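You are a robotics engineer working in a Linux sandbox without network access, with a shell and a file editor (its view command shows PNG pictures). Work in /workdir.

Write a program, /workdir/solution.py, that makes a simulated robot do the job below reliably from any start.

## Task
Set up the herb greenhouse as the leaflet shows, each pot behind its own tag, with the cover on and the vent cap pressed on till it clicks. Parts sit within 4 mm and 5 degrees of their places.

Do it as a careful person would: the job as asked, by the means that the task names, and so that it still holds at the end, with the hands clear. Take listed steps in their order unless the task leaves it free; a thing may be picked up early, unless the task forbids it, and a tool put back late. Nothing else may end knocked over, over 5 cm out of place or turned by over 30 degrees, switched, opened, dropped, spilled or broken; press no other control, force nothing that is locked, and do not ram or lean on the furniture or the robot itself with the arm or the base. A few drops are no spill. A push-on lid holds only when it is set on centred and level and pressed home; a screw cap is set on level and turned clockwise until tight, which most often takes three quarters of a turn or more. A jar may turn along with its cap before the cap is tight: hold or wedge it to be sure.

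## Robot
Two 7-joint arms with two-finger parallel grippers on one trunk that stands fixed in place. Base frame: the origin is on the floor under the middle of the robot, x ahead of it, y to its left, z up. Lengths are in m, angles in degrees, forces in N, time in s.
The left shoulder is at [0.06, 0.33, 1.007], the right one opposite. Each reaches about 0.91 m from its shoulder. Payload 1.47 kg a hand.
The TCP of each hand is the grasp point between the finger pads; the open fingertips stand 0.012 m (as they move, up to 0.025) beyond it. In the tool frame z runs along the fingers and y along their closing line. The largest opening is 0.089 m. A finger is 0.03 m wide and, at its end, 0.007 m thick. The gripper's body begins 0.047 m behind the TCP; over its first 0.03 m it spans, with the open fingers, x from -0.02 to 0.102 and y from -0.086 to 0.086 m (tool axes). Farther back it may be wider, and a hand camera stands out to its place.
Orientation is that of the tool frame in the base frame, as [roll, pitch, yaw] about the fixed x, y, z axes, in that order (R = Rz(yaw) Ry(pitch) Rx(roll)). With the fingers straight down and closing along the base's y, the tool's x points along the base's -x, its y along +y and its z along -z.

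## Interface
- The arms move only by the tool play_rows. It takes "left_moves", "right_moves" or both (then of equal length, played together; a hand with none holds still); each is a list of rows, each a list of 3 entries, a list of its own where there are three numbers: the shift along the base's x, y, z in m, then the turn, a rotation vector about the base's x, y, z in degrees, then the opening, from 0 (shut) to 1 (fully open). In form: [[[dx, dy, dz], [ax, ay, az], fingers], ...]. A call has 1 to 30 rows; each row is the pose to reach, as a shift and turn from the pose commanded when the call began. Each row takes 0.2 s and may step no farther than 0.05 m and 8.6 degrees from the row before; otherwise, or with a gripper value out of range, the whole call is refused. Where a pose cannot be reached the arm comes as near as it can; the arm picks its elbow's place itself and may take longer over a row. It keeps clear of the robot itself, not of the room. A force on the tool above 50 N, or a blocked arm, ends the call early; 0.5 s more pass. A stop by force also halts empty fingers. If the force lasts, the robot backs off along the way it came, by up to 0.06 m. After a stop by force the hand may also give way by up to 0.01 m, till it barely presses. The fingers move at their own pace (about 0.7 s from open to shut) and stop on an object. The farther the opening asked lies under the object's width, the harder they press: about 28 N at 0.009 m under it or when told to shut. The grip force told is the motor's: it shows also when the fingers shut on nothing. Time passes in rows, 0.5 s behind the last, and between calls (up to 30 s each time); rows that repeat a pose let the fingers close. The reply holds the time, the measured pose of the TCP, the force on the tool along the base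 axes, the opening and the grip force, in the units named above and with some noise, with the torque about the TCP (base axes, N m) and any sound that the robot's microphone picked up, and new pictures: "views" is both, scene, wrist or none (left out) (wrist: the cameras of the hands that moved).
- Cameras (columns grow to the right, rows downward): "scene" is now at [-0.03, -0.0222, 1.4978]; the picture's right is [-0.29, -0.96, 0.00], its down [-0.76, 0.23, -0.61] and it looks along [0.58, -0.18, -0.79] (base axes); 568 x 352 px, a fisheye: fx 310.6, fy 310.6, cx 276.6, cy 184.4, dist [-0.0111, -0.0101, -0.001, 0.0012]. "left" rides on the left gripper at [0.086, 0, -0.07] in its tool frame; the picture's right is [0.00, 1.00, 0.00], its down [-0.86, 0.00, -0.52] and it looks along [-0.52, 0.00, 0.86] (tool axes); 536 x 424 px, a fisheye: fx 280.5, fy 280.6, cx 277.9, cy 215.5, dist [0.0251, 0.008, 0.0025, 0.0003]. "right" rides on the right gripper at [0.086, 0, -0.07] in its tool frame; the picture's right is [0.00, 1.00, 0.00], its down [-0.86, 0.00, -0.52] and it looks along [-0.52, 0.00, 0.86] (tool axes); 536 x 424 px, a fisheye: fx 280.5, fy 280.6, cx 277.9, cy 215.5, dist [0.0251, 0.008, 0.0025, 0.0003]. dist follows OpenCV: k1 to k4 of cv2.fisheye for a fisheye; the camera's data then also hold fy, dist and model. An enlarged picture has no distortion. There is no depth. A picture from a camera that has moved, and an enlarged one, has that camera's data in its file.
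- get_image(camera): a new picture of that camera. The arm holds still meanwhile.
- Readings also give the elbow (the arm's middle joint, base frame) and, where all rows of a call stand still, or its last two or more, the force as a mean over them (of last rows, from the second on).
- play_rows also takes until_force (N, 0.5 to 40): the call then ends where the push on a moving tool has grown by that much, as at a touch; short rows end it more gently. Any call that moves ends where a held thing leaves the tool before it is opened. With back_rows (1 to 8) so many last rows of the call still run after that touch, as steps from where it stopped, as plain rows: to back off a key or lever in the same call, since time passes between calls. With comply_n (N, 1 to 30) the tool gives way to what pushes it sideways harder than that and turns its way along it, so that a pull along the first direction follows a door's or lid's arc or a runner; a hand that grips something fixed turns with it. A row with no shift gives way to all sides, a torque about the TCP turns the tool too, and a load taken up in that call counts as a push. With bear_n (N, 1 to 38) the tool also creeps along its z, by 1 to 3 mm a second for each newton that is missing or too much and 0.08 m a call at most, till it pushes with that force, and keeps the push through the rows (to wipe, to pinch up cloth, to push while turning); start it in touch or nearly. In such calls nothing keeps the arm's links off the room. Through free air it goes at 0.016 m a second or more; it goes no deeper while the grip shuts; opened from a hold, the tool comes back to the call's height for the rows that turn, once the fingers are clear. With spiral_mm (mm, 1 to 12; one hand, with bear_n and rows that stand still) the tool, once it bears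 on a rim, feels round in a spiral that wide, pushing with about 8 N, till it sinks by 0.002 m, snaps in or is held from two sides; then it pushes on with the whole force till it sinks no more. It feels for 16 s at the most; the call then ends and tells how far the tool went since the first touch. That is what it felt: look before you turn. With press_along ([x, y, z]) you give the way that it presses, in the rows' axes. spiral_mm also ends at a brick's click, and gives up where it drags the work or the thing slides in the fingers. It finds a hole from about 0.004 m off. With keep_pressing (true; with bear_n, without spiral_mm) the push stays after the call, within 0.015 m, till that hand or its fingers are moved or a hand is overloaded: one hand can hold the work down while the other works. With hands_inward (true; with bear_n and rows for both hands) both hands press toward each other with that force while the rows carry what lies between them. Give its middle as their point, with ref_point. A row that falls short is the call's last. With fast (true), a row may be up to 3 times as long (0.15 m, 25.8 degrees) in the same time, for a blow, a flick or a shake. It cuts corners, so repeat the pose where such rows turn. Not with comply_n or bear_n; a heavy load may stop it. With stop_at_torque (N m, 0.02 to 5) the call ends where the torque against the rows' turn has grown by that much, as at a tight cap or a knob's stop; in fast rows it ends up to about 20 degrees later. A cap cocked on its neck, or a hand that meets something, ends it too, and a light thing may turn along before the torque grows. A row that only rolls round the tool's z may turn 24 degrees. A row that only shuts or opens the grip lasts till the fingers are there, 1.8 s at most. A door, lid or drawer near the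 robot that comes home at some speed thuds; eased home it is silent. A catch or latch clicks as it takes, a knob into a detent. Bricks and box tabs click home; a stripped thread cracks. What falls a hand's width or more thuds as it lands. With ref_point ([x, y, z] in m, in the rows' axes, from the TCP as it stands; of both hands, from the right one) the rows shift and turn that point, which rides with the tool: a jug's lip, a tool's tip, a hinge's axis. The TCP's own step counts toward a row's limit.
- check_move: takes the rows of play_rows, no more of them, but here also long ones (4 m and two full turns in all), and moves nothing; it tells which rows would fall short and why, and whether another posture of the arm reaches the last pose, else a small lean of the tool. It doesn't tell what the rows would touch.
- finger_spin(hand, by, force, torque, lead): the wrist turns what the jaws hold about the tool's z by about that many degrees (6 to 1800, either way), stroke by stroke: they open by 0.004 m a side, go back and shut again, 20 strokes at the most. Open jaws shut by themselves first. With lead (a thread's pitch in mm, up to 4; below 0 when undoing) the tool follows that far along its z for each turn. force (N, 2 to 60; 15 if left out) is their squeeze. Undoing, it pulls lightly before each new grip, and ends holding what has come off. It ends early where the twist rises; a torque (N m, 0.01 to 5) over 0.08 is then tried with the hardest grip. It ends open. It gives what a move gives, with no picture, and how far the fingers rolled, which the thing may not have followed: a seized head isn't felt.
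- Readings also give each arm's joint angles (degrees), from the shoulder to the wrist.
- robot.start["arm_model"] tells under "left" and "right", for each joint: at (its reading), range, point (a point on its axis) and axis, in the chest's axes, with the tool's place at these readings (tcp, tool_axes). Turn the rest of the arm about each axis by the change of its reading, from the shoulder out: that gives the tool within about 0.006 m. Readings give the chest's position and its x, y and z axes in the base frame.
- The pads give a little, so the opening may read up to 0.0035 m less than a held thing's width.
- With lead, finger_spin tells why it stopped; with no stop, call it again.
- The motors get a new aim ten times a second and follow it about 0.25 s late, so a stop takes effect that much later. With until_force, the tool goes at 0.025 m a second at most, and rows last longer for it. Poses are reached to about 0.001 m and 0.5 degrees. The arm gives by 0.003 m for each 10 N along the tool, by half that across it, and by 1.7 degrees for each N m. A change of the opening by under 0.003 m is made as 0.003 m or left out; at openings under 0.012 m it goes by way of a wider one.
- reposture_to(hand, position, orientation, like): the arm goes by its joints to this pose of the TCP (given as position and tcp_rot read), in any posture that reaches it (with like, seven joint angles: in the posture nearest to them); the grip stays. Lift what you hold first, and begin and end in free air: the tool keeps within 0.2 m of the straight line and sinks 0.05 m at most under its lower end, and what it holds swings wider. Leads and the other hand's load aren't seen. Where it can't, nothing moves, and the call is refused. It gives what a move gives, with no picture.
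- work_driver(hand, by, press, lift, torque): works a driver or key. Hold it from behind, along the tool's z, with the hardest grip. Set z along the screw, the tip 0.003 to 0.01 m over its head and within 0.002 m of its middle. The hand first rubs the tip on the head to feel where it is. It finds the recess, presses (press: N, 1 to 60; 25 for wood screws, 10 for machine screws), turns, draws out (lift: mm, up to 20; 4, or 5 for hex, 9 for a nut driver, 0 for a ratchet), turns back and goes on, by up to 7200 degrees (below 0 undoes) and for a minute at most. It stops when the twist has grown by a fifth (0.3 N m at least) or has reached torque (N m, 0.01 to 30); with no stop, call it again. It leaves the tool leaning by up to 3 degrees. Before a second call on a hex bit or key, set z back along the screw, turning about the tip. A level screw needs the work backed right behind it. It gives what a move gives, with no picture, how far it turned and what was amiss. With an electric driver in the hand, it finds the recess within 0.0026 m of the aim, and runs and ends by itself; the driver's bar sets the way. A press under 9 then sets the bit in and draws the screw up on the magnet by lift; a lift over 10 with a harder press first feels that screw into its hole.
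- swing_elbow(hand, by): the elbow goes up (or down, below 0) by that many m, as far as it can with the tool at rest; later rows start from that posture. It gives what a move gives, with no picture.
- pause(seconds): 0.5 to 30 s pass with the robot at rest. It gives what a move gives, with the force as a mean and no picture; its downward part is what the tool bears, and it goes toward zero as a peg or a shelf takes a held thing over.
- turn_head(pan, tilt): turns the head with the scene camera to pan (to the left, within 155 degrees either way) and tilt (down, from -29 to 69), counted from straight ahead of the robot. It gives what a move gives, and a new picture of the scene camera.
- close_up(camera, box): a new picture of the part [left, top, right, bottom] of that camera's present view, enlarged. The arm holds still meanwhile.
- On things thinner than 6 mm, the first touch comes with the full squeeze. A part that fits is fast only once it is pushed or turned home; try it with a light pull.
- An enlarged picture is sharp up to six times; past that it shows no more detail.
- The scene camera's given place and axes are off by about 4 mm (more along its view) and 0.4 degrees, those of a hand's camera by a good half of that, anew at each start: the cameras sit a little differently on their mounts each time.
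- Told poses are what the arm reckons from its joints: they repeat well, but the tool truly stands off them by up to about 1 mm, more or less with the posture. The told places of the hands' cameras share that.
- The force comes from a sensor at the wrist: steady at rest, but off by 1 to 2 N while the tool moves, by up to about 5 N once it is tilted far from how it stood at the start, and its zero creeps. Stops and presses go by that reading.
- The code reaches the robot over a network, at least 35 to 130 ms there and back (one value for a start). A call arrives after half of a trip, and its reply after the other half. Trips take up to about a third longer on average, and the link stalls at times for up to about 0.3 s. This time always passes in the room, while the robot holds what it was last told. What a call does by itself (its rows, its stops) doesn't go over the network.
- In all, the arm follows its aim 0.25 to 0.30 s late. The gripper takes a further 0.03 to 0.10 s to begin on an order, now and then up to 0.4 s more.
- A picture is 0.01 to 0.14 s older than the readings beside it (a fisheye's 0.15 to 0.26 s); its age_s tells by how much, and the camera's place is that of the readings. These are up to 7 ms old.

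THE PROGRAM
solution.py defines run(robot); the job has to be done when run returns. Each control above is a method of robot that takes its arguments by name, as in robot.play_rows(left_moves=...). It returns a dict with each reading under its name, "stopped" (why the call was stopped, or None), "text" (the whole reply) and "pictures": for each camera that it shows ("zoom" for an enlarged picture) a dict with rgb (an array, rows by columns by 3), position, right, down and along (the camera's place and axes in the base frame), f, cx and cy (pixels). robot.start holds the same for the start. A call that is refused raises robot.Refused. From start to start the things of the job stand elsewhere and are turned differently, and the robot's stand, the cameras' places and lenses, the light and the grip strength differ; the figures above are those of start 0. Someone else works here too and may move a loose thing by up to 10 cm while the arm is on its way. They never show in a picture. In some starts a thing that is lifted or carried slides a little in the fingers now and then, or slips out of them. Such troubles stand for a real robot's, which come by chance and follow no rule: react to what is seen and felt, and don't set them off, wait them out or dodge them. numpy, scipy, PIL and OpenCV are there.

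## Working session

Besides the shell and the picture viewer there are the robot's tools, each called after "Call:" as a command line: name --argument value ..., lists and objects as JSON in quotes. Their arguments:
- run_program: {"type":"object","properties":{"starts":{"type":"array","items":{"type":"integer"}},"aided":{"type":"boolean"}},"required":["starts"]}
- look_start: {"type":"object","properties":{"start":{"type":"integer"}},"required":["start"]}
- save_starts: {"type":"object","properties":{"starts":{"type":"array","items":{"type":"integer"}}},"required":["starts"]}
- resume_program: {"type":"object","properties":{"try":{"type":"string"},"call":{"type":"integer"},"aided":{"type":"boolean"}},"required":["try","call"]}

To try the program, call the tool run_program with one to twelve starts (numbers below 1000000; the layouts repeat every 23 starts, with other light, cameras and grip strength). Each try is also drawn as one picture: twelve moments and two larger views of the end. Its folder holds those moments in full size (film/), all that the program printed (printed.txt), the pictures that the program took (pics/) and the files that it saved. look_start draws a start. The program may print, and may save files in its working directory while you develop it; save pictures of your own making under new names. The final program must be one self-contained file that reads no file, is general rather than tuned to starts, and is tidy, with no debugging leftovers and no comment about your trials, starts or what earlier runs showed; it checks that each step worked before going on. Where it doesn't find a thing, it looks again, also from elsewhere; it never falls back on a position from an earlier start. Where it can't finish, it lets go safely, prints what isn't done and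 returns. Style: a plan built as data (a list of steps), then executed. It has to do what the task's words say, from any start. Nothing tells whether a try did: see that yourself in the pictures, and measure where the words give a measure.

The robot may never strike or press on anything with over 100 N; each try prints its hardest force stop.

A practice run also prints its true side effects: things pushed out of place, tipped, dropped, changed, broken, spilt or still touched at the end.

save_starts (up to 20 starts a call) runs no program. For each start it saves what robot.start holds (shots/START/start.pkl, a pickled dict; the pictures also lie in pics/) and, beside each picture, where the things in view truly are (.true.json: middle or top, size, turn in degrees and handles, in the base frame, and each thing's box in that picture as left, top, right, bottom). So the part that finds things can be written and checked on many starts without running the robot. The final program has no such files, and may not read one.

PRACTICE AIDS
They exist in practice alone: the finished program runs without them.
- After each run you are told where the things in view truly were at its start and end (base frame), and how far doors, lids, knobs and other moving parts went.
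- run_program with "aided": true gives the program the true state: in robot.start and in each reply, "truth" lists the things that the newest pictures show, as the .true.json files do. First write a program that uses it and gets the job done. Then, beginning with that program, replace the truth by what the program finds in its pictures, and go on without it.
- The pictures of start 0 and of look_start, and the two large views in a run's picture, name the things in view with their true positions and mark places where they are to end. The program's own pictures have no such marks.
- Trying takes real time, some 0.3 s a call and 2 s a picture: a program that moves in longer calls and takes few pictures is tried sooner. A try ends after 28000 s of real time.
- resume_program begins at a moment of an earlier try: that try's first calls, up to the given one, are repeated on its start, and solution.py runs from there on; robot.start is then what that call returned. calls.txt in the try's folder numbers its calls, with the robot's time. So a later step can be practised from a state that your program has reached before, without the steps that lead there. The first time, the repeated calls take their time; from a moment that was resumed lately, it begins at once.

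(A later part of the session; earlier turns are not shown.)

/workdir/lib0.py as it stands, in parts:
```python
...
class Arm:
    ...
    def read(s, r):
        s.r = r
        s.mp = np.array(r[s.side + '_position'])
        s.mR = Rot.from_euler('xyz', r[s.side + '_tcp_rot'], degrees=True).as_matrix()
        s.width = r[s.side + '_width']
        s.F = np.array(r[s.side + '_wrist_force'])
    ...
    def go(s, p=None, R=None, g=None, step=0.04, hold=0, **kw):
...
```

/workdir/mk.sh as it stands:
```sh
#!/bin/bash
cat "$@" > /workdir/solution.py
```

```bash
cd /workdir; ls -R runs/002_start0; cat runs/002_start0/calls.txt | cut -c1-300; grep -v -E "^(left_|chest|right_(wrist|mean|moment|width|grasp))" runs/002_start0/printed.txt | head -120
```

```text
runs/002_start0:
calls.txt
film
film.png
pics
printed.txt
solution.py

runs/002_start0/film:
00_0s.png
01_0s.png
02_4s.png
03_4s.png
04_4s.png
05_9s.png
06_9s.png
07_17s.png
08_17s.png
09_17s.png
10_18s.png
11_18s.png

runs/002_start0/pics:
000_left.json
000_left.png
000_right.json
000_right.png
000_scene.json
000_scene.png
002_scene.json
002_scene.png
003_zoom.json
003_zoom.png
004_right.json
004_right.png
005_zoom.json
005_zoom.png
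006_right.json
006_right.png
008_right.json
008_right.png
009_right.json
009_right.png
010_left.json
010_left.png
1 2.2 s play_rows
2 3.6 s turn_head
3 3.7 s close_up
4 7.4 s play_rows
5 7.5 s close_up
6 9.2 s play_rows
7 11.9 s play_rows
8 13.6 s play_rows
9 17.5 s play_rows
time: 2.2
right_position: [0.4502, -0.4509, 1.0499]
right_tcp_rot: [179.9, -0.1, 180.0]
right_joint angles: [53.8, -29.8, -56.8, 116.4, -24.7, 81.9, -175.5]
right_elbow: [0.024, -0.4529, 1.2759]
right joints allow a turn about the tool's z of: [360.0, -30.0]
head pan, tilt: [-17.1, 52.6]
dict_keys(['stopped', 'text', 'time', 'left_position', 'left_tcp_rot', 'left_wrist_force', 'left_moment', 'left_width', 'left_grasp_force', 'left_joint angles', 'left_elbow', 'right_position', 'right_tcp_rot', 'right_wrist_force', 'right_moment', 'right_width', 'right_grasp_force', 'right_joint angles', 'right_elbow', "right joints allow a turn about the tool's z of", 'chest position', 'chest axes', 'head pan, tilt', 'truth', 'pictures'])
time: 3.6
right_position: [0.4502, -0.4505, 1.05]
right_tcp_rot: [180.0, 0.0, 180.0]
right_joint angles: [53.6, -29.7, -56.5, 116.5, -24.7, 81.8, -175.3]
right_elbow: [0.024, -0.452, 1.276]
head pan, tilt: [-0.1, 40.0]
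3.83 times; it has an f, cx and cy of its own
{'position': array([-1.6000e-02, -1.0000e-04,  1.5156e+00]), 'right': array([-8.e-04, -1.e+00,  0.e+00]), 'down': array([-6.421e-01,  5.000e-04, -7.666e-01]), 'along': array([ 7.666e-01, -6.000e-04, -6.421e-01]), 'f': 1188.2, 'cx': 269.5, 'cy': 485.3, 'age_s': 0.192} (568, 568, 3)
time: 7.4
right_position: [0.6601, -0.0, 1.0205]
right_tcp_rot: [-180.0, 24.9, 180.0]
right_joint angles: [66.3, 33.3, -46.5, 81.5, 14.5, 52.2, -157.1]
right_elbow: [0.172, -0.17, 1.2319]
right joints allow a turn about the tool's z of: [350.0, -20.0]
head pan, tilt: [0.0, 39.9]
1.26 times; it has an f, cx and cy of its own
{'position': array([ 5.5290e-01, -4.0000e-04,  1.0467e+00]), 'right': array([-5.0e-04,  1.0e+00, -1.1e-03]), 'down': array([0.5589, 0.0013, 0.8292]), 'along': array([ 8.292e-01, -2.000e-04, -5.589e-01]), 'f': 353.9, 'cx': 288.1, 'cy': 305.9, 'age_s': 0.172} (536, 536, 3)
SHORT [0.72 0.   0.95] time: 9.2
right_position: [0.7011, -0.0006, 0.9709]
right_tcp_rot: [179.9, 7.5, -179.8]
right_joint angles: [34.7, 62.4, -29.2, 24.5, 22.9, 88.9, -157.4]
right_elbow: [0.306, -0.1909, 1.1019]
right hand out of reach, approached as far as the arm can: row 3 (row 3: the arm is stretched; short by 0.005 m and 1.0 degrees)
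right joints allow a turn about the tool's z of: [330.0, -20.0]
head pan, tilt: [0.0, 39.9]
time: 9.2
right_position: [0.7011, -0.0006, 0.9709]
right_tcp_rot: [179.9, 7.5, -179.8]
right_joint angles: [34.7, 62.4, -29.2, 24.5, 22.9, 88.9, -157.4]
right_elbow: [0.306, -0.1909, 1.1019]
right hand out of reach, approached as far as the arm can: row 3 (row 3: the arm is stretched; short by 0.005 m and 1.0 degrees)
right joints allow a turn about the tool's z of: [330.0, -20.0]
head pan, tilt: [0.0, 39.9]
SHORT [ 0.66 -0.25  0.95] time: 11.9
right_position: [0.6412, -0.2504, 0.9704]
right_tcp_rot: [-180.0, 7.4, -179.8]
right_joint angles: [23.4, 17.6, -17.6, 96.8, 5.1, 59.1, -175.6]
right_elbow: [0.1909, -0.2902, 1.2712]
right joints allow a turn about the tool's z of: [360.0, 0.0]
head pan, tilt: [0.0, 39.9]
time: 11.9
right_position: [0.6412, -0.2504, 0.9704]
right_tcp_rot: [-180.0, 7.4, -179.8]
right_joint angles: [23.4, 17.6, -17.6, 96.8, 5.1, 59.1, -175.6]
right_elbow: [0.1909, -0.2902, 1.2712]
right joints allow a turn about the tool's z of: [360.0, 0.0]
head pan, tilt: [0.0, 39.9]
SHORT [ 0.66 -0.37  0.95] time: 13.6
right_position: [0.641, -0.3705, 0.9703]
right_tcp_rot: [-180.0, 7.4, -179.8]
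right_joint angles: [-37.0, 19.6, 38.0, 97.8, -13.6, 59.7, -175.4]
right_elbow: [0.1892, -0.387, 1.2691]
right joints allow a turn about the tool's z of: [360.0, 0.0]
head pan, tilt: [0.0, 39.9]
time: 13.6
right_position: [0.641, -0.3705, 0.9703]
right_tcp_rot: [-180.0, 7.4, -179.8]
right_joint angles: [-37.0, 19.6, 38.0, 97.8, -13.6, 59.7, -175.4]
right_elbow: [0.1892, -0.387, 1.2691]
right joints allow a turn about the tool's z of: [360.0, 0.0]
head pan, tilt: [0.0, 39.9]
time: 17.5
right_position: [0.6409, -0.3708, 0.9703]
right_tcp_rot: [-180.0, 7.4, -179.8]
right_joint angles: [-36.9, 19.6, 37.9, 97.8, -13.5, 59.7, -175.4]
right_elbow: [0.1892, -0.387, 1.2691]
left joints allow a turn about the tool's z of: [360.0, 0.0]
head pan, tilt: [0.0, 39.9]
```

View /workdir/runs/002_start0/pics/003_zoom.png

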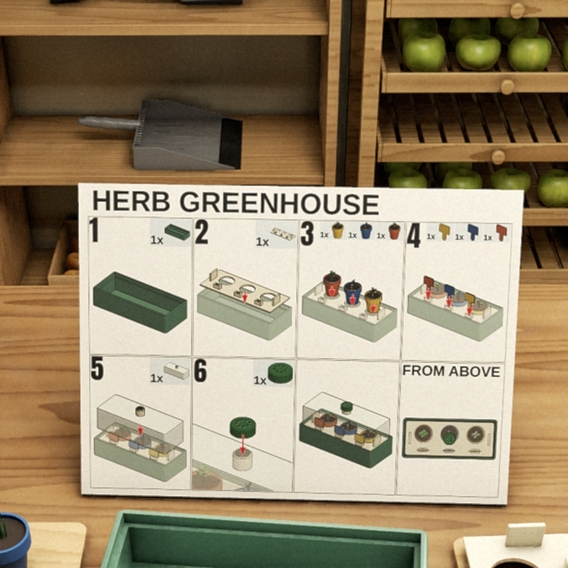

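View /workdir/runs/002_start0/pics/005_zoom.png

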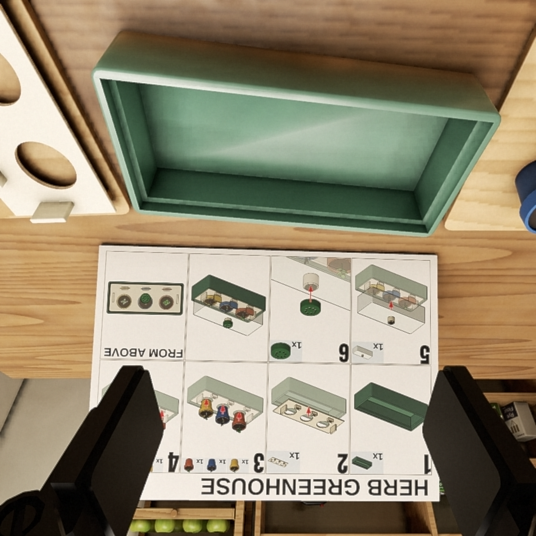

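View /workdir/runs/002_start0/film.png

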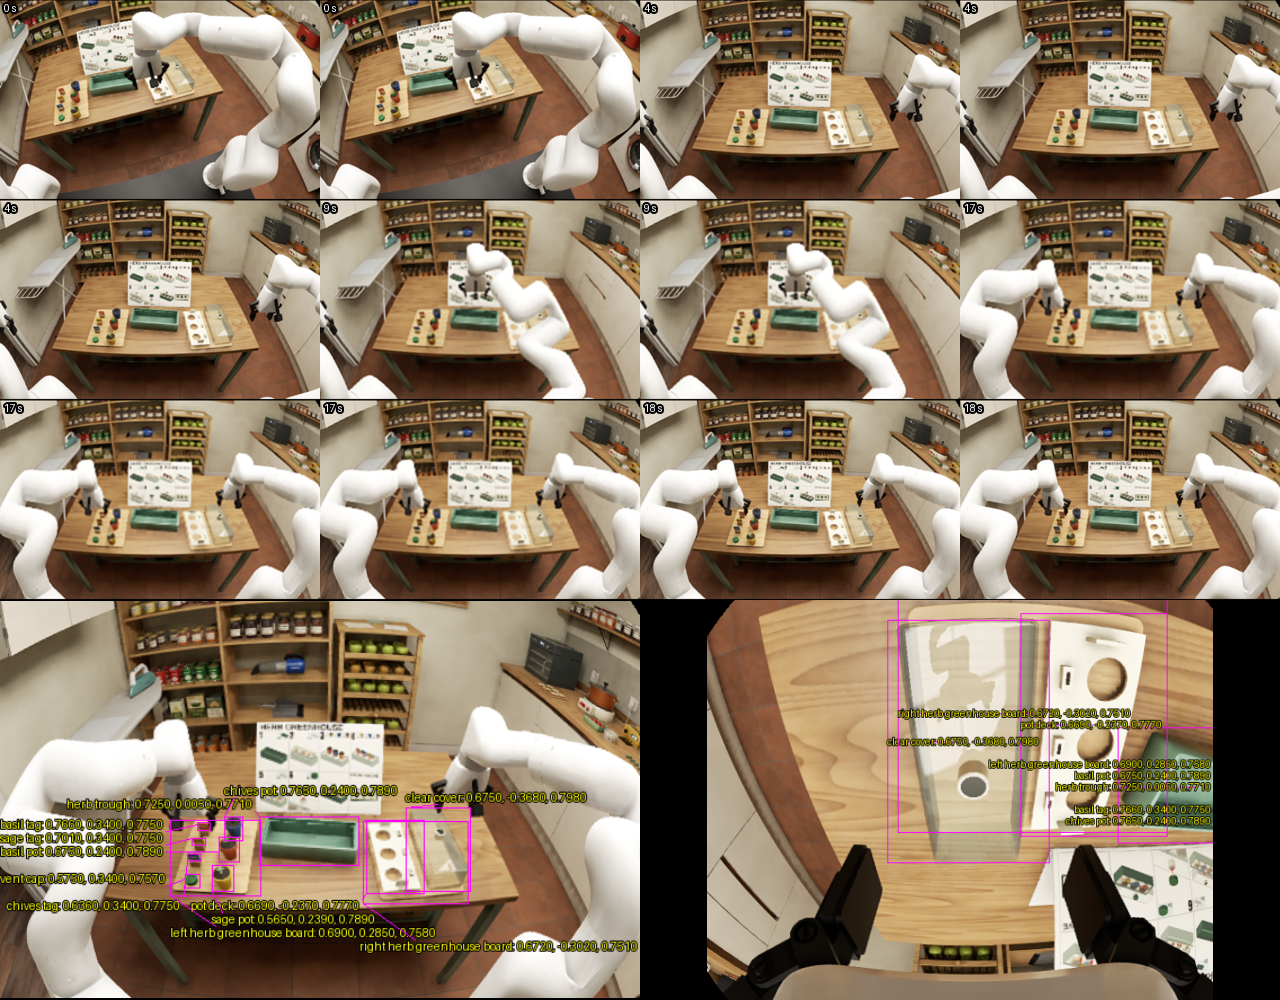

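```bash
cd /workdir/runs/002_start0/pics; python3 -c "
import cv2, numpy as np
ims=[cv2.resize(cv2.imread(f),None,fx=1.5,fy=1.5,interpolation=cv2.INTER_CUBIC) for f in ['006_right.png','008_right.png','009_right.png','010_left.png']]
cv2.imwrite('/workdir/tmp/m.png',np.vstack([np.hstack(ims[:2]),np.hstack(ims[2:])]))"
```

```text
(no output)
```

View /workdir/tmp/m.png

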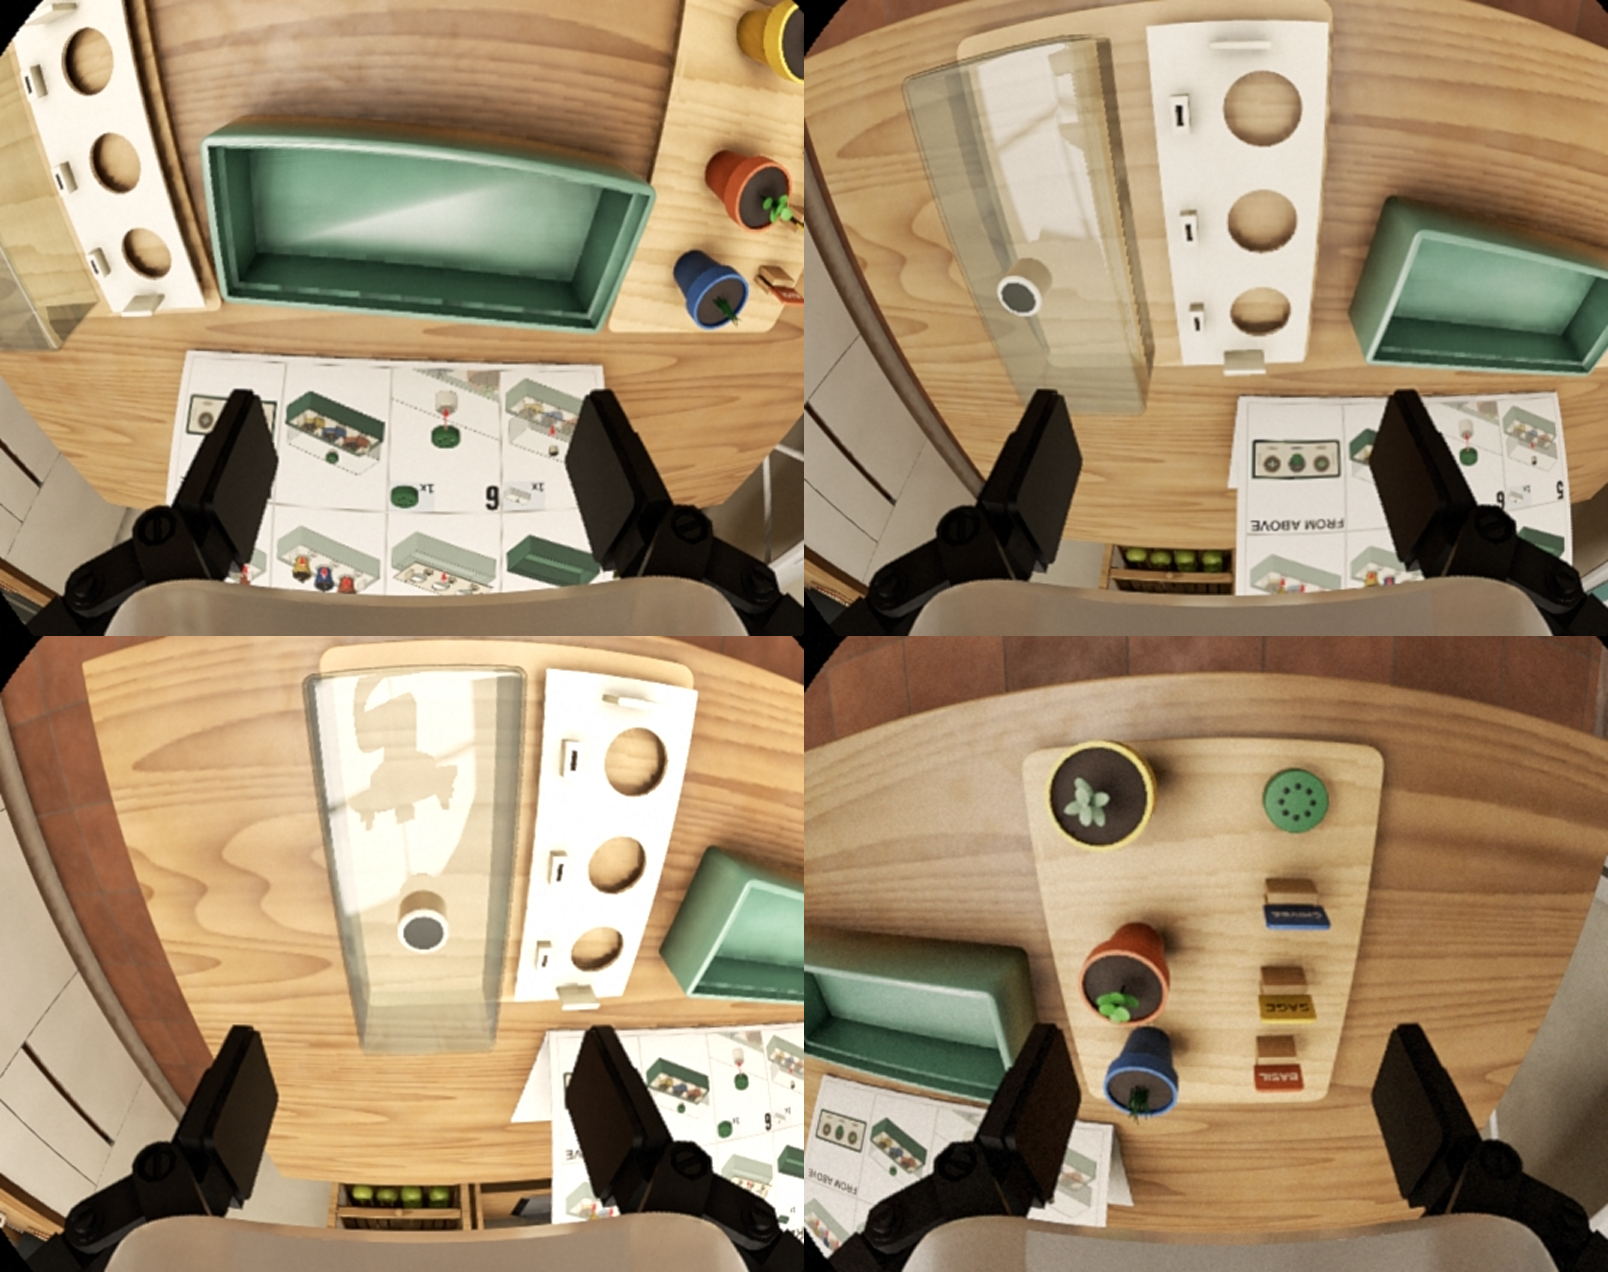

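```bash
cd /workdir; cat > kin.py <<'EOF'
import numpy as np, pickle
from scipy.spatial.transform import Rotation as Rot
from scipy.optimize import least_squares
S=pickle.load(open('/workdir/shots/0/start.pkl','rb'))
def fk(side,q,links=False):
    m=S['arm_model'][side]; R=np.eye(3); t=np.array(S['chest position']); pts=[]
    for i in range(7):
        a=np.array(m['axis'][i]); a=a/np.linalg.norm(a); p=np.array(m['point'][i])
        pts.append(R@p+t)
        Ri=Rot.from_rotvec(a*np.radians(q[i]-m['at'][i])).as_matrix()
        t=t+R@(p-Ri@p); R=R@Ri
    out=R@np.array(m['tcp'])+t, R@np.array(m['tool_axes']).T
    return out+(pts,) if links else out
def tool(az,tilt):
    """camera on the side of az, fingers leaning toward az"""
    return Rot.from_euler('z',az,degrees=True).as_matrix()@Rot.from_euler('y',-tilt,degrees=True).as_matrix()@np.diag([1.,-1,-1])
def ik(side,p,R,q0=None):
    m=S['arm_model'][side]; rg=np.array(m['range'])
    if q0 is None: q0=np.array([0,30,0,80,0,50,0.])
    def f(q):
        P,Q=fk(side,q)
        return np.r_[(P-p)*1000,Rot.from_matrix(Q@R.T).as_rotvec(degrees=True)*5,0.002*(q-q0)]
    r=least_squares(f,q0,bounds=(rg[:,0],rg[:,1]))
    return r.x,np.linalg.norm(r.fun[:6])
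if __name__=='__main__':
    np.set_printoptions(precision=3,suppress=True)
    print(fk('right',[34.7, 62.4, -29.2, 24.5, 22.9, 88.9, -157.4],True))
    print(fk('left',[28.3, 21.5, -29.4, 98.3, 11.6, 63.2, 175.3]))
    for side,p,az in [('left',[0.72,-0.13,0.87],0),('left',[0.72,-0.13,0.87],-30),('left',[0.70,-0.13,0.87],-15),('left',[0.70,-0.13,0.87],5),('left',[0.78,0.45,0.87],0),('right',[0.73,0.11,0.9],0),('right',[0.73,0.11,0.9],35),('right',[0.73,0.11,0.9],50),('right',[0.73,0.11,0.84],-15),('right',[0.73,0.07,0.84],-15),('right',[0.7,-0.15,0.84],90),('right',[0.7,-0.3,0.84],90)]:
        print(side,p,az)
        for tilt in [10,15,20,25,30,35]:
            q,e=ik(side,np.array(p),tool(az,tilt)); print('   ',tilt,q.round(0),round(e,1))
EOF
python3 kin.py
```

```text
(array([ 0.701, -0.   ,  0.97 ]), array([[-0.992, -0.004,  0.13 ],
       [-0.004,  1.   ,  0.001],
       [-0.13 ,  0.   , -0.992]]), [array([ 0.06 , -0.33 ,  1.007]), array([ 0.06 , -0.33 ,  1.007]), array([ 0.273, -0.182,  1.143]), array([ 0.305, -0.191,  1.102]), array([ 0.6  , -0.03 ,  1.206]), array([ 0.6  , -0.03 ,  1.206]), array([ 0.682, -0.   ,  1.119])])
(array([0.62, 0.3 , 0.93]), array([[-1.   ,  0.001,  0.001],
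       [ 0.001,  1.   ,  0.001],
       [-0.001,  0.001, -1.   ]]))
left [0.72, -0.13, 0.87] 0
    10 [38. 73. -6. 23.  0. 71. 36.] 39.8
    15 [ 39.  73. -10.  23.   0.  69.  37.] 27.1
    20 [ 41.  74. -13.  23.   0.  66.  39.] 14.8
    25 [ 42.  75. -17.  23.   0.  63.  40.] 2.9
    30 [ 44.  65. -12.  43. -11.  50.  46.] 0.0
    35 [ 47.  61. -16.  54. -14.  41.  51.] 0.0
left [0.72, -0.13, 0.87] -30
    10 [35. 73. -1. 23.  0. 70.  5.] 34.0
    15 [36. 73. -2. 23.  0. 67.  5.] 18.4
    20 [36. 74. -2. 23.  0. 63.  5.] 3.0
    25 [34. 62.  3. 47. -7. 46.  8.] 0.0
    30 [34. 57.  3. 59. -8. 35. 10.] 0.0
    35 [34. 54.  1. 67. -9. 25. 12.] 0.0
left [0.7, -0.13, 0.87] -15
    10 [38. 72. -4. 23.  0. 72. 22.] 23.6
    15 [38. 73. -6. 23.  0. 69. 22.] 8.8
    20 [38. 64. -2. 40. -7. 57. 25.] 0.0
    25 [ 39.  57.  -3.  55. -10.  45.  29.] 0.0
    30 [ 41.  54.  -6.  64. -12.  36.  32.] 0.0
    35 [ 45.  52. -11.  71. -13.  27.  35.] 0.0
left [0.7, -0.13, 0.87] 5
    10 [39. 72. -7. 23.  0. 74. 42.] 29.5
    15 [ 41.  73. -11.  23.   0.  71.  43.] 17.7
    20 [ 42.  74. -15.  23.   0.  69.  45.] 6.3
    25 [ 44.  66. -10.  38. -10.  59.  50.] 0.0
    30 [ 47.  61. -13.  50. -13.  49.  54.] 0.0
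    35 [ 50.  58. -18.  58. -16.  42.  59.] 0.0
left [0.78, 0.45, 0.87] 0
    10 [-10.  53.   0.  57.   2.  60. -11.] 0.0
    15 [-11.  47.   1.  68.   3.  50. -12.] 0.0
    20 [-12.  44.   2.  77.   3.  40. -13.] 0.0
    25 [-13.  41.   3.  83.   4.  31. -14.] 0.0
    30 [-15.  40.   6.  89.   5.  22. -15.] 0.0
    35 [-18.  39.  10.  94.   4.  13. -16.] 0.0
right [0.73, 0.11, 0.9] 0
    10 [36. 70. -6. 23.  0. 73. 34.] 40.5
    15 [38. 71. -9. 23.  0. 71. 35.] 27.4
    20 [ 39.  71. -13.  23.   0.  68.  37.] 14.6
    25 [ 40.  72. -16.  23.   0.  65.  38.] 2.2
    30 [ 42.  61. -11.  45. -11.  51.  44.] 0.0
    35 [ 45.  57. -14.  55. -15.  42.  48.] 0.0
right [0.73, 0.11, 0.9] 35
    10 [33. 70.  0. 23.  0. 72. -2.] 35.2
    15 [33. 71.  0. 23.  0. 69. -2.] 19.2
    20 [33. 71.  1. 23.  0. 65. -2.] 3.6
    25 [30. 59.  6. 47. -5. 49.  0.] 0.0
    30 [29. 54.  7. 59. -7. 37.  1.] 0.0
    35 [28. 51.  7. 68. -7. 27.  2.] 0.0
right [0.73, 0.11, 0.9] 50
    10 [ 32.  70.   3.  23.   0.  73. -17.] 36.5
    15 [ 31.  71.   5.  23.   0.  69. -18.] 21.3
    20 [ 30.  71.   6.  23.   0.  66. -19.] 6.4
    25 [ 27.  61.  12.  43.  -3.  52. -19.] 0.0
    30 [ 23.  56.  15.  56.  -3.  40. -19.] 0.0
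    35 [ 20.  53.  18.  65.  -4.  30. -20.] 0.0
right [0.73, 0.11, 0.84] -15
    10 [37. 75. -8. 23.  0. 71. 50.] 40.3
    15 [ 39.  76. -12.  23.   0.  68.  52.] 30.4
    20 [ 41.  76. -17.  23.   0.  66.  53.] 20.8
    25 [ 42.  77. -21.  23.   0.  64.  55.] 11.8
    30 [ 44.  79. -26.  23.   0.  62.  58.] 3.4
    35 [ 46.  71. -19.  37. -14.  53.  64.] 0.0
right [0.73, 0.07, 0.84] -15
    10 [34. 75. -8. 23.  0. 73. 48.] 23.0
    15 [ 36.  75. -12.  23.   0.  71.  49.] 12.4
    20 [ 38.  76. -16.  23.   0.  68.  51.] 2.3
    25 [ 41.  66. -13.  42.  -9.  56.  56.] 0.0
    30 [ 44.  63. -16.  52. -12.  49.  60.] 0.0
    35 [ 48.  61. -21.  58. -15.  43.  65.] 0.0
right [0.7, -0.15, 0.84] 90
    10 [ -2.  46.  22.  75.  -7.  59. -73.] 0.0
    15 [ -6.  46.  25.  77.  -4.  57. -76.] 0.0
    20 [-10.  47.  29.  78.  -1.  55. -79.] 0.0
    25 [-14.  48.  32.  80.   2.  53. -83.] 0.0
    30 [-18.  49.  36.  81.   4.  52. -86.] 0.0
    35 [-22.  51.  40.  82.   6.  51. -89.] 0.0
right [0.7, -0.3, 0.84] 90
    10 [-16.  43.  22.  80.  -5.  59. -87.] 0.0
    15 [-19.  44.  24.  80.  -2.  59. -90.] 0.0
    20 [-23.  45.  27.  80.   1.  59. -93.] 0.0
    25 [-26.  47.  30.  80.   4.  60. -96.] 0.0
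    30 [-29.  49.  33.  79.   7.  61. -99.] 0.0
    35 [ -32.   51.   35.   78.    9.   62. -101.] 0.0
```

```bash
cd /workdir; cat >> lib0.py <<'EOF'

def tool(az, tilt):
    return Rot.from_euler('z', az, degrees=True).as_matrix() @ Rot.from_euler('y', -tilt, degrees=True).as_matrix() @ np.diag([1., -1, -1])

def project(pic, P):
    d = np.atleast_2d(P) - pic['position']
    c = np.stack([d @ pic['right'], d @ pic['down'], d @ pic['along']], -1)
    if pic.get('model') == 'fisheye':
        r = np.hypot(c[:, 0], c[:, 1]); th = np.arctan2(r, c[:, 2]); k = pic['dist']
        s = th * (1 + k[0] * th**2 + k[1] * th**4 + k[2] * th**6 + k[3] * th**8) / np.maximum(r, 1e-9)
    else:
        s = 1 / c[:, 2]
    return np.stack([pic['cx'] + pic['f'] * s * c[:, 0], pic['cy'] + pic.get('fy', pic['f']) * s * c[:, 1]], -1)

def zoom(robot, cam, pic, P, half):
    u, v = project(pic, P)[0]
    H, W = pic['rgb'].shape[:2]
    box = [int(max(0, u - half)), int(max(0, v - half)), int(min(W, u + half)), int(min(H, v + half))]
    return robot.close_up(camera=cam, box=box)['pictures']['zoom']

def aim(arm, target, dist, az, tilt):
    """put the camera so that it looks at target from dist"""
    R = tool(az, tilt)
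    along = R @ np.array([-0.52, 0, 0.86]); along /= np.linalg.norm(along)
    cam = np.array(target) - along * dist
    r = arm.go(cam - R @ np.array([0.086, 0, -0.07]), R, hold=2, views='wrist')
    return r['pictures'][arm.side]

def flip(arm, p, R, like):
    r = arm.robot.reposture_to(hand=arm.side, position=list(p), orientation=Rot.from_matrix(R).as_euler('xyz', degrees=True).tolist(), like=like)
    arm.read(r); arm.p, arm.R = np.array(p, float), R
    print(r['text'])
EOF
cat > e2.py <<'EOF'

def run(robot):
    L, Rr = Arm(robot, 'left'), Arm(robot, 'right')
    flip(Rr, [0.5, -0.35, 1.0], tool(0, 20), [0, 10, 0, 90, 0, 60, 0])
    flip(L, [0.5, 0.35, 1.0], tool(0, 20), [0, 10, 0, 90, 0, 60, 0])
    p = aim(Rr, [0.669, -0.237, 0.766], 0.25, 0, 30)
    zoom(robot, 'right', p, [0.669, -0.26, 0.77], 60)
    zoom(robot, 'right', p, [0.59, -0.25, 0.77], 70)
    zoom(robot, 'right', p, [0.75, -0.25, 0.77], 70)
    p = aim(Rr, [0.669, -0.237, 0.766], 0.3, 90, -10)
    zoom(robot, 'right', p, [0.669, -0.26, 0.77], 50)
    zoom(robot, 'right', p, [0.58, -0.25, 0.77], 60)
    zoom(robot, 'right', p, [0.675, -0.368, 0.83], 50)
    p = aim(Rr, [0.675, -0.368, 0.83], 0.25, 0, 30)
    zoom(robot, 'right', p, [0.675, -0.368, 0.83], 50)
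    p = aim(Rr, [0.725, 0.0, 0.79], 0.27, 0, 35)
    zoom(robot, 'right', p, [0.72, -0.11, 0.79], 80)
    Rr.go([0.5, -0.35, 1.0], tool(0, 20))
    p = aim(L, [0.67, 0.29, 0.77], 0.25, 0, 30)
    zoom(robot, 'left', p, [0.636, 0.34, 0.775], 50)
    p = aim(L, [0.66, 0.29, 0.77], 0.25, 90, -25)
    zoom(robot, 'left', p, [0.66, 0.34, 0.775], 70)
    zoom(robot, 'left', p, [0.675, 0.24, 0.785], 50)
    zoom(robot, 'left', p, [0.575, 0.34, 0.757], 50)
    L.go([0.5, 0.35, 1.0], tool(0, 20))
    p = aim(L, [0.62, 0.31, 0.77], 0.25, 0, -20)
    zoom(robot, 'left', p, [0.766, 0.34, 0.775], 70)
    L.go([0.5, 0.35, 1.0], tool(0, 20))
    L.go([0.70, 0.1, 1.0], tool(-10, 50))
    r = L.go([0.72, 0.05, 0.95], tool(-10, 85), hold=2, views='wrist')
    p = r['pictures']['left']
    for y in (0.12, 0.0, -0.12):
        zoom(robot, 'left', p, [0.93, y, 0.82], 100)
EOF
./mk.sh lib0.py e2.py
```

```text
(no output)
```

Call:
run_program --starts '[0]' --aided true

```text
start 0: the program ran to its end; ended at 45 s after 30 calls; force stops 0; side effects: none; picture: runs/003_start0/film.png
truly, at the start (base frame, m): herb trough middle [0.725, 0.005, 0.771], turned -96.0 degrees; pot deck middle [0.669, -0.237, 0.777], turned 2.0 degrees; basil pot middle [0.675, 0.24, 0.789], turned -90.0 degrees; basil tag middle [0.766, 0.34, 0.775], turned -90.0 degrees; chives pot middle [0.765, 0.24, 0.789], turned -40.0 degrees; chives tag middle [0.636, 0.34, 0.775], turned -90.0 degrees; sage pot middle [0.565, 0.239, 0.789], turned -156.0 degrees; sage tag middle [0.701, 0.34, 0.775], turned -90.0 degrees; clear cover middle [0.675, -0.368, 0.798], turned 2.0 degrees; vent cap middle [0.575, 0.34, 0.757], turned -90.0 degrees; right herb greenhouse board middle [0.672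, -0.302, 0.751], turned -88.0 degrees
truly, at the end (base frame, m): herb trough middle [0.725, 0.005, 0.771], turned -96.0 degrees; pot deck middle [0.669, -0.237, 0.777], turned 2.0 degrees; basil pot middle [0.675, 0.24, 0.789], turned -90.0 degrees; basil tag middle [0.766, 0.34, 0.775], turned -90.0 degrees; chives pot middle [0.765, 0.24, 0.789], turned -40.0 degrees; sage pot middle [0.565, 0.239, 0.789], turned -156.0 degrees; sage tag middle [0.701, 0.34, 0.775], turned -90.0 degrees; clear cover middle [0.675, -0.368, 0.798], turned 2.0 degrees; herb greenhouse leaflet middle [0.974, -0.026, 0.873], turned -92.0 degrees; right herb greenhouse board middle [0.672, -0.302, 0.751], turned -88.0 degrees; left herb greenhouse board middle [0.69, 0.285, 0.758], turned -90.0 degrees
ition: [0.4817, 0.3527, 1.0093]
left_tcp_rot: [-179.9, -23.5, 0.1]
left_wrist_force: [0.1, -0.1, -0.1]
left_moment: [0.01, 0.01, 0.01]
left_width: 0.0887
left_grasp_force: 0.1
left_joint angles: [-49.6, -35.8, 40.6, 141.8, 36.5, 47.7, -30.5]
left_elbow: [-0.004, 0.2021, 1.268]
right_position: [0.5001, -0.3495, 0.9997]
right_tcp_rot: [-179.9, -19.8, 0.1]
right_wrist_force: [-0.4, 0.3, 0.3]
right_moment: [-0.05, -0.05, -0.02]
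right_width: 0.0887
right_grasp_force: 0.0
right_joint angles: [-34.7, -23.5, 29.2, 138.1, 19.2, 44.1, -17.2]
right_elbow: [0.0132, -0.2661, 1.2939]
left joints allow a turn about the tool's z of: [220.0, -230.0]
chest position: [-0.0001, -0.0001, 1.007]
chest axes: [[1.0, 0.0001, 0.0], [-0.0001, 1.0, 0.0], [0.0, 0.0, 1.0]]
head pan, tilt: [-17.1, 52.6]
SHORT [0.7 0.1 1. ] time: 41.4
left_position: [0.6821, 0.1039, 1.0087]
left_tcp_rot: [179.9, -53.3, -9.7]
left_wrist_force: [0.1, -0.3, -0.4]
left_moment: [0.02, -0.04, 0.04]
left_width: 0.0887
left_grasp_force: 0.1
left_joint angles: [-111.0, -21.3, 133.9, 117.7, 35.9, -4.5, -14.6]
left_elbow: [0.1459, 0.213, 1.2669]
right_position: [0.5001, -0.3495, 0.9998]
right_tcp_rot: [-179.9, -19.8, 0.1]
right_wrist_force: [-0.7, 0.4, 0.1]
right_moment: [-0.06, -0.09, -0.02]
right_width: 0.0887
right_grasp_force: 0.0
right_joint angles: [-34.7, -23.5, 29.2, 138.1, 19.2, 44.1, -17.2]
right_elbow: [0.0132, -0.2661, 1.2939]
left joints allow a turn about the tool's z of: [250.0, -220.0]
chest position: [-0.0001, -0.0001, 1.007]
chest axes: [[1.0, 0.0, 0.0], [0.0, 1.0, 0.0], [0.0, 0.0, 1.0]]
head pan, tilt: [-17.1, 52.6]
SHORT [0.72 0.05 0.95] time: 44.2
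left_position: [0.7021, 0.0531, 0.9593]
left_tcp_rot: [176.5, -88.0, -6.4]
left_wrist_force: [0.1, -0.1, -0.3]
left_mean force: [-0.08, -0.08, 0.04]
left_moment: [-0.01, -0.05, 0.01]
left_width: 0.0887
left_grasp_force: 0.1
left_joint angles: [-126.7, -50.2, 152.2, 110.3, 26.4, -58.6, 9.3]
left_elbow: [0.232, 0.1401, 1.159]
right_position: [0.5001, -0.3496, 0.9998]
right_tcp_rot: [-179.9, -19.8, 0.1]
right_wrist_force: [-0.4, 0.4, 0.0]
right_mean force: [-0.48, 0.42, 0.09]
right_moment: [-0.07, -0.06, -0.03]
right_width: 0.0887
right_grasp_force: 0.0
right_joint angles: [-34.7, -23.5, 29.2, 138.1, 19.2, 44.1, -17.2]
right_elbow: [0.0132, -0.2661, 1.2939]
left joints allow a turn about the tool's z of: [300.0, -180.0]
chest position: [-0.0001, -0.0001, 1.007]
chest axes: [[1.0, 0.0, 0.0], [0.0, 1.0, 0.0], [0.0, 0.0, 1.0]]
head pan, tilt: [-17.1, 52.6]
```

```bash
cd /workdir; grep -E "SHORT|STOP|reach|short" runs/003_start0/printed.txt; ls runs/003_start0/pics/*.png | xargs -n1 basename | tr '\n' ' '; cat > mont.py <<'EOF'
import sys, cv2, numpy as np, os
# usage: mont.py dir cols size files...
d, cols, size = sys.argv[1], int(sys.argv[2]), int(sys.argv[3])
ims=[]
for f in sys.argv[4:]:
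    import glob
    for g in sorted(glob.glob(os.path.join(d,f+'*.png'))):
        im=cv2.imread(g); s=size/max(im.shape[:2]); im=cv2.resize(im,None,fx=s,fy=s,interpolation=cv2.INTER_CUBIC if s>1 else cv2.INTER_AREA)
        cv2.putText(im,os.path.basename(g)[:-4],(3,14),0,0.5,(255,0,255),1)
        ims.append(im)
H=max(i.shape[0] for i in ims);W=max(i.shape[1] for i in ims)
ims=[cv2.copyMakeBorder(i,0,H-i.shape[0],0,W-i.shape[1],0) for i in ims]
while len(ims)%cols: ims.append(np.zeros_like(ims[0]))
cv2.imwrite('/workdir/tmp/m.png',np.vstack([np.hstack(ims[r:r+cols]) for r in range(0,len(ims),cols)]))
EOF
python3 mont.py runs/003_start0/pics 3 536 003 004 005 006 007 008 009 010 011
```

```text
SHORT [0.7099682  0.31       0.89042455] time: 35.4
left hand out of reach, approached as far as the arm can: row 7 (row 7: the arm is stretched; short by 0.02 m and 3.0 degrees)
SHORT [0.5  0.35 1.  ] time: 38.1
SHORT [0.7 0.1 1. ] time: 41.4
SHORT [0.72 0.05 0.95] time: 44.2
000_left.png 000_right.png 000_scene.png 004_right.png 005_zoom.png 006_zoom.png 007_zoom.png 008_right.png 010_zoom.png 011_zoom.png 012_zoom.png 013_right.png 014_zoom.png 015_right.png 017_zoom.png 019_left.png 020_zoom.png 022_left.png 023_zoom.png 024_zoom.png 025_zoom.png 028_left.png 029_zoom.png 033_left.png 034_zoom.png 035_zoom.png 036_zoom.png 
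```

View /workdir/tmp/m.png

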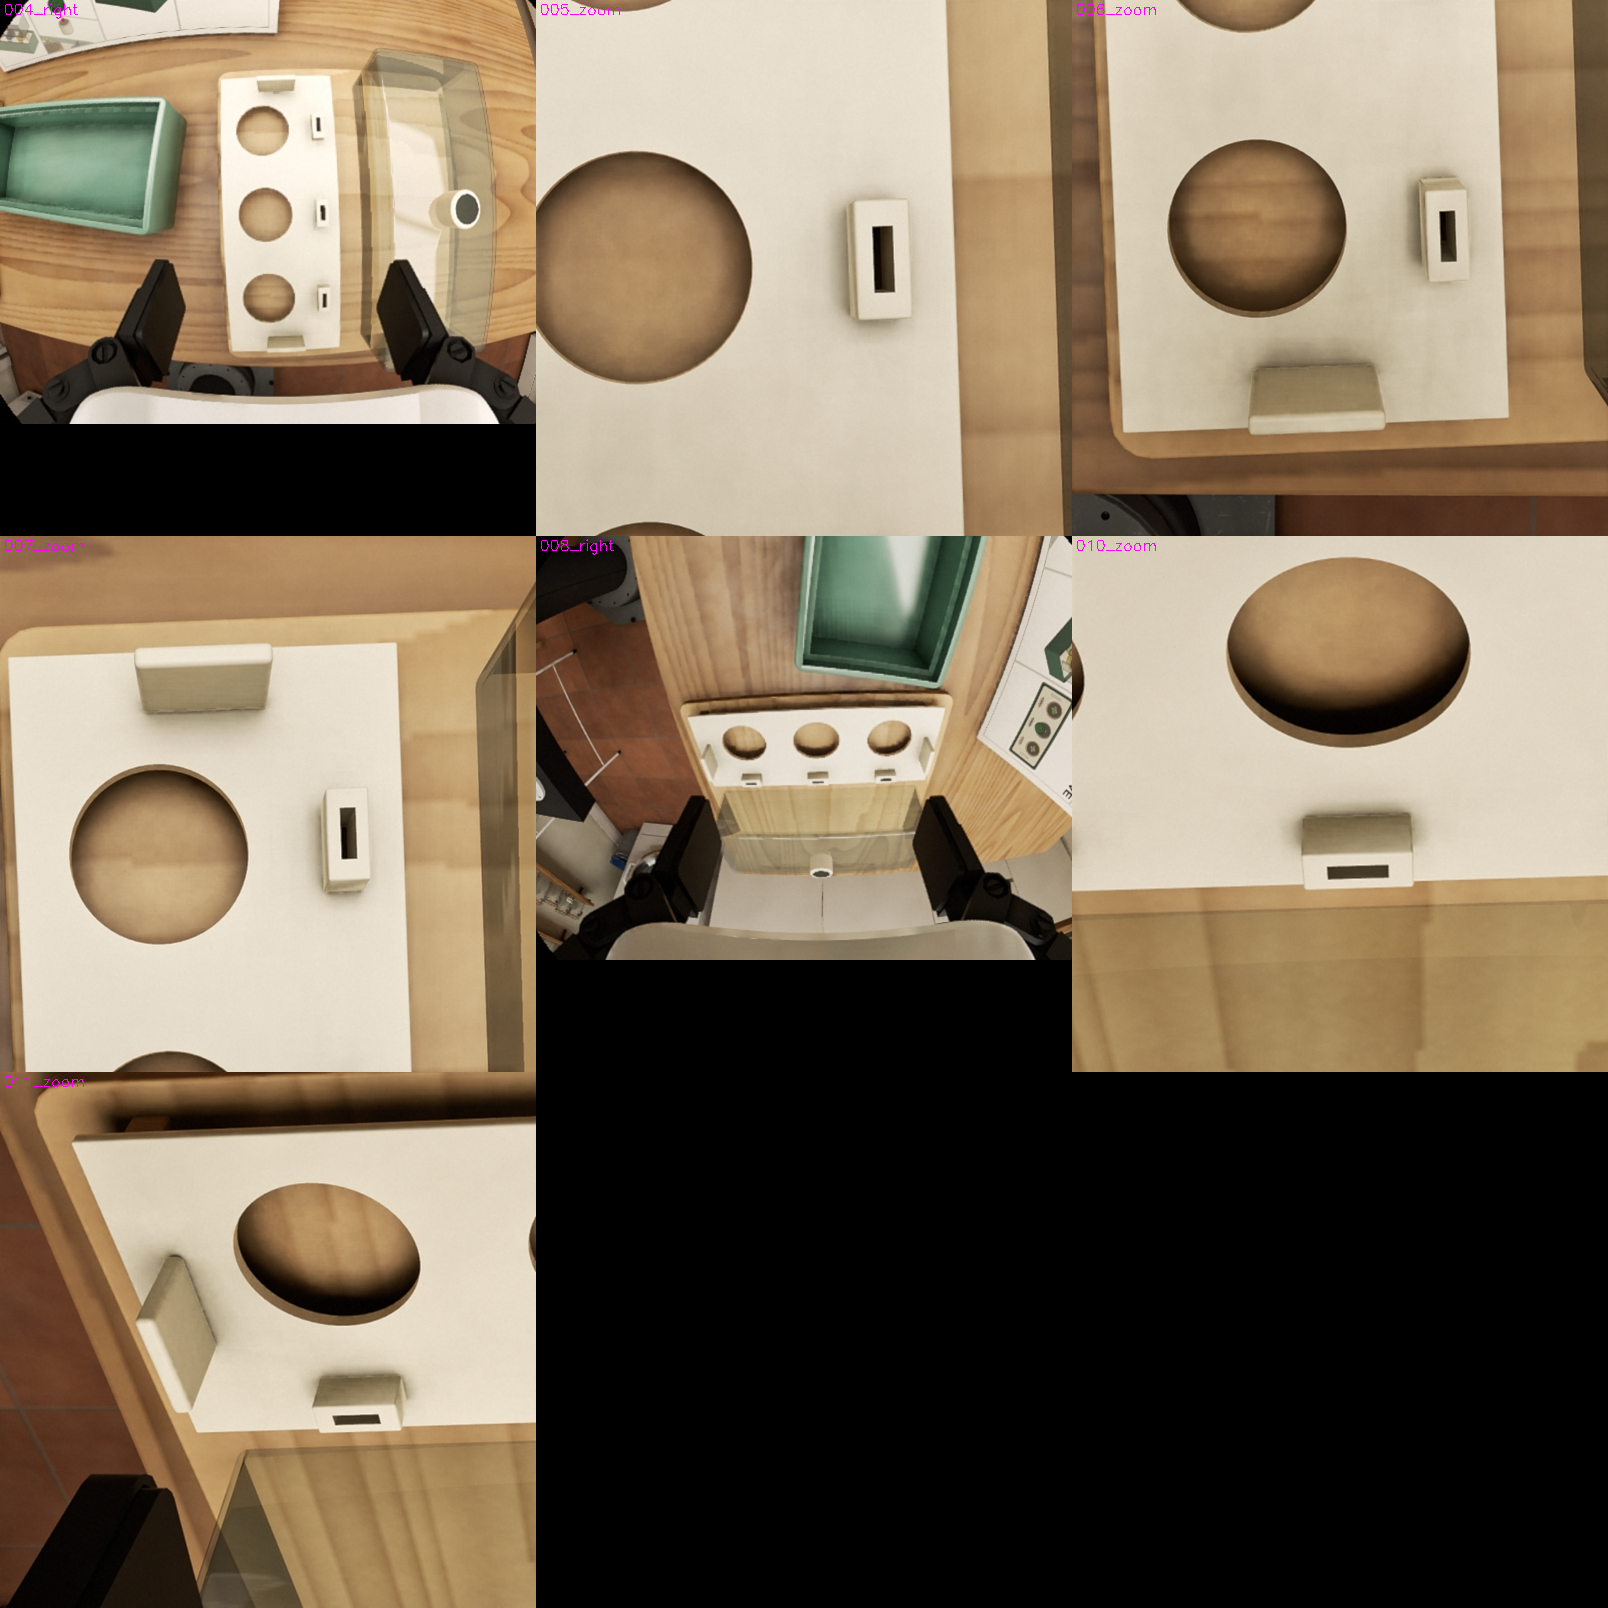

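```bash
cd /workdir; python3 mont.py runs/003_start0/pics 3 536 012 013 014 017 019 020 023 024 025 
```

```text
(no output)
```

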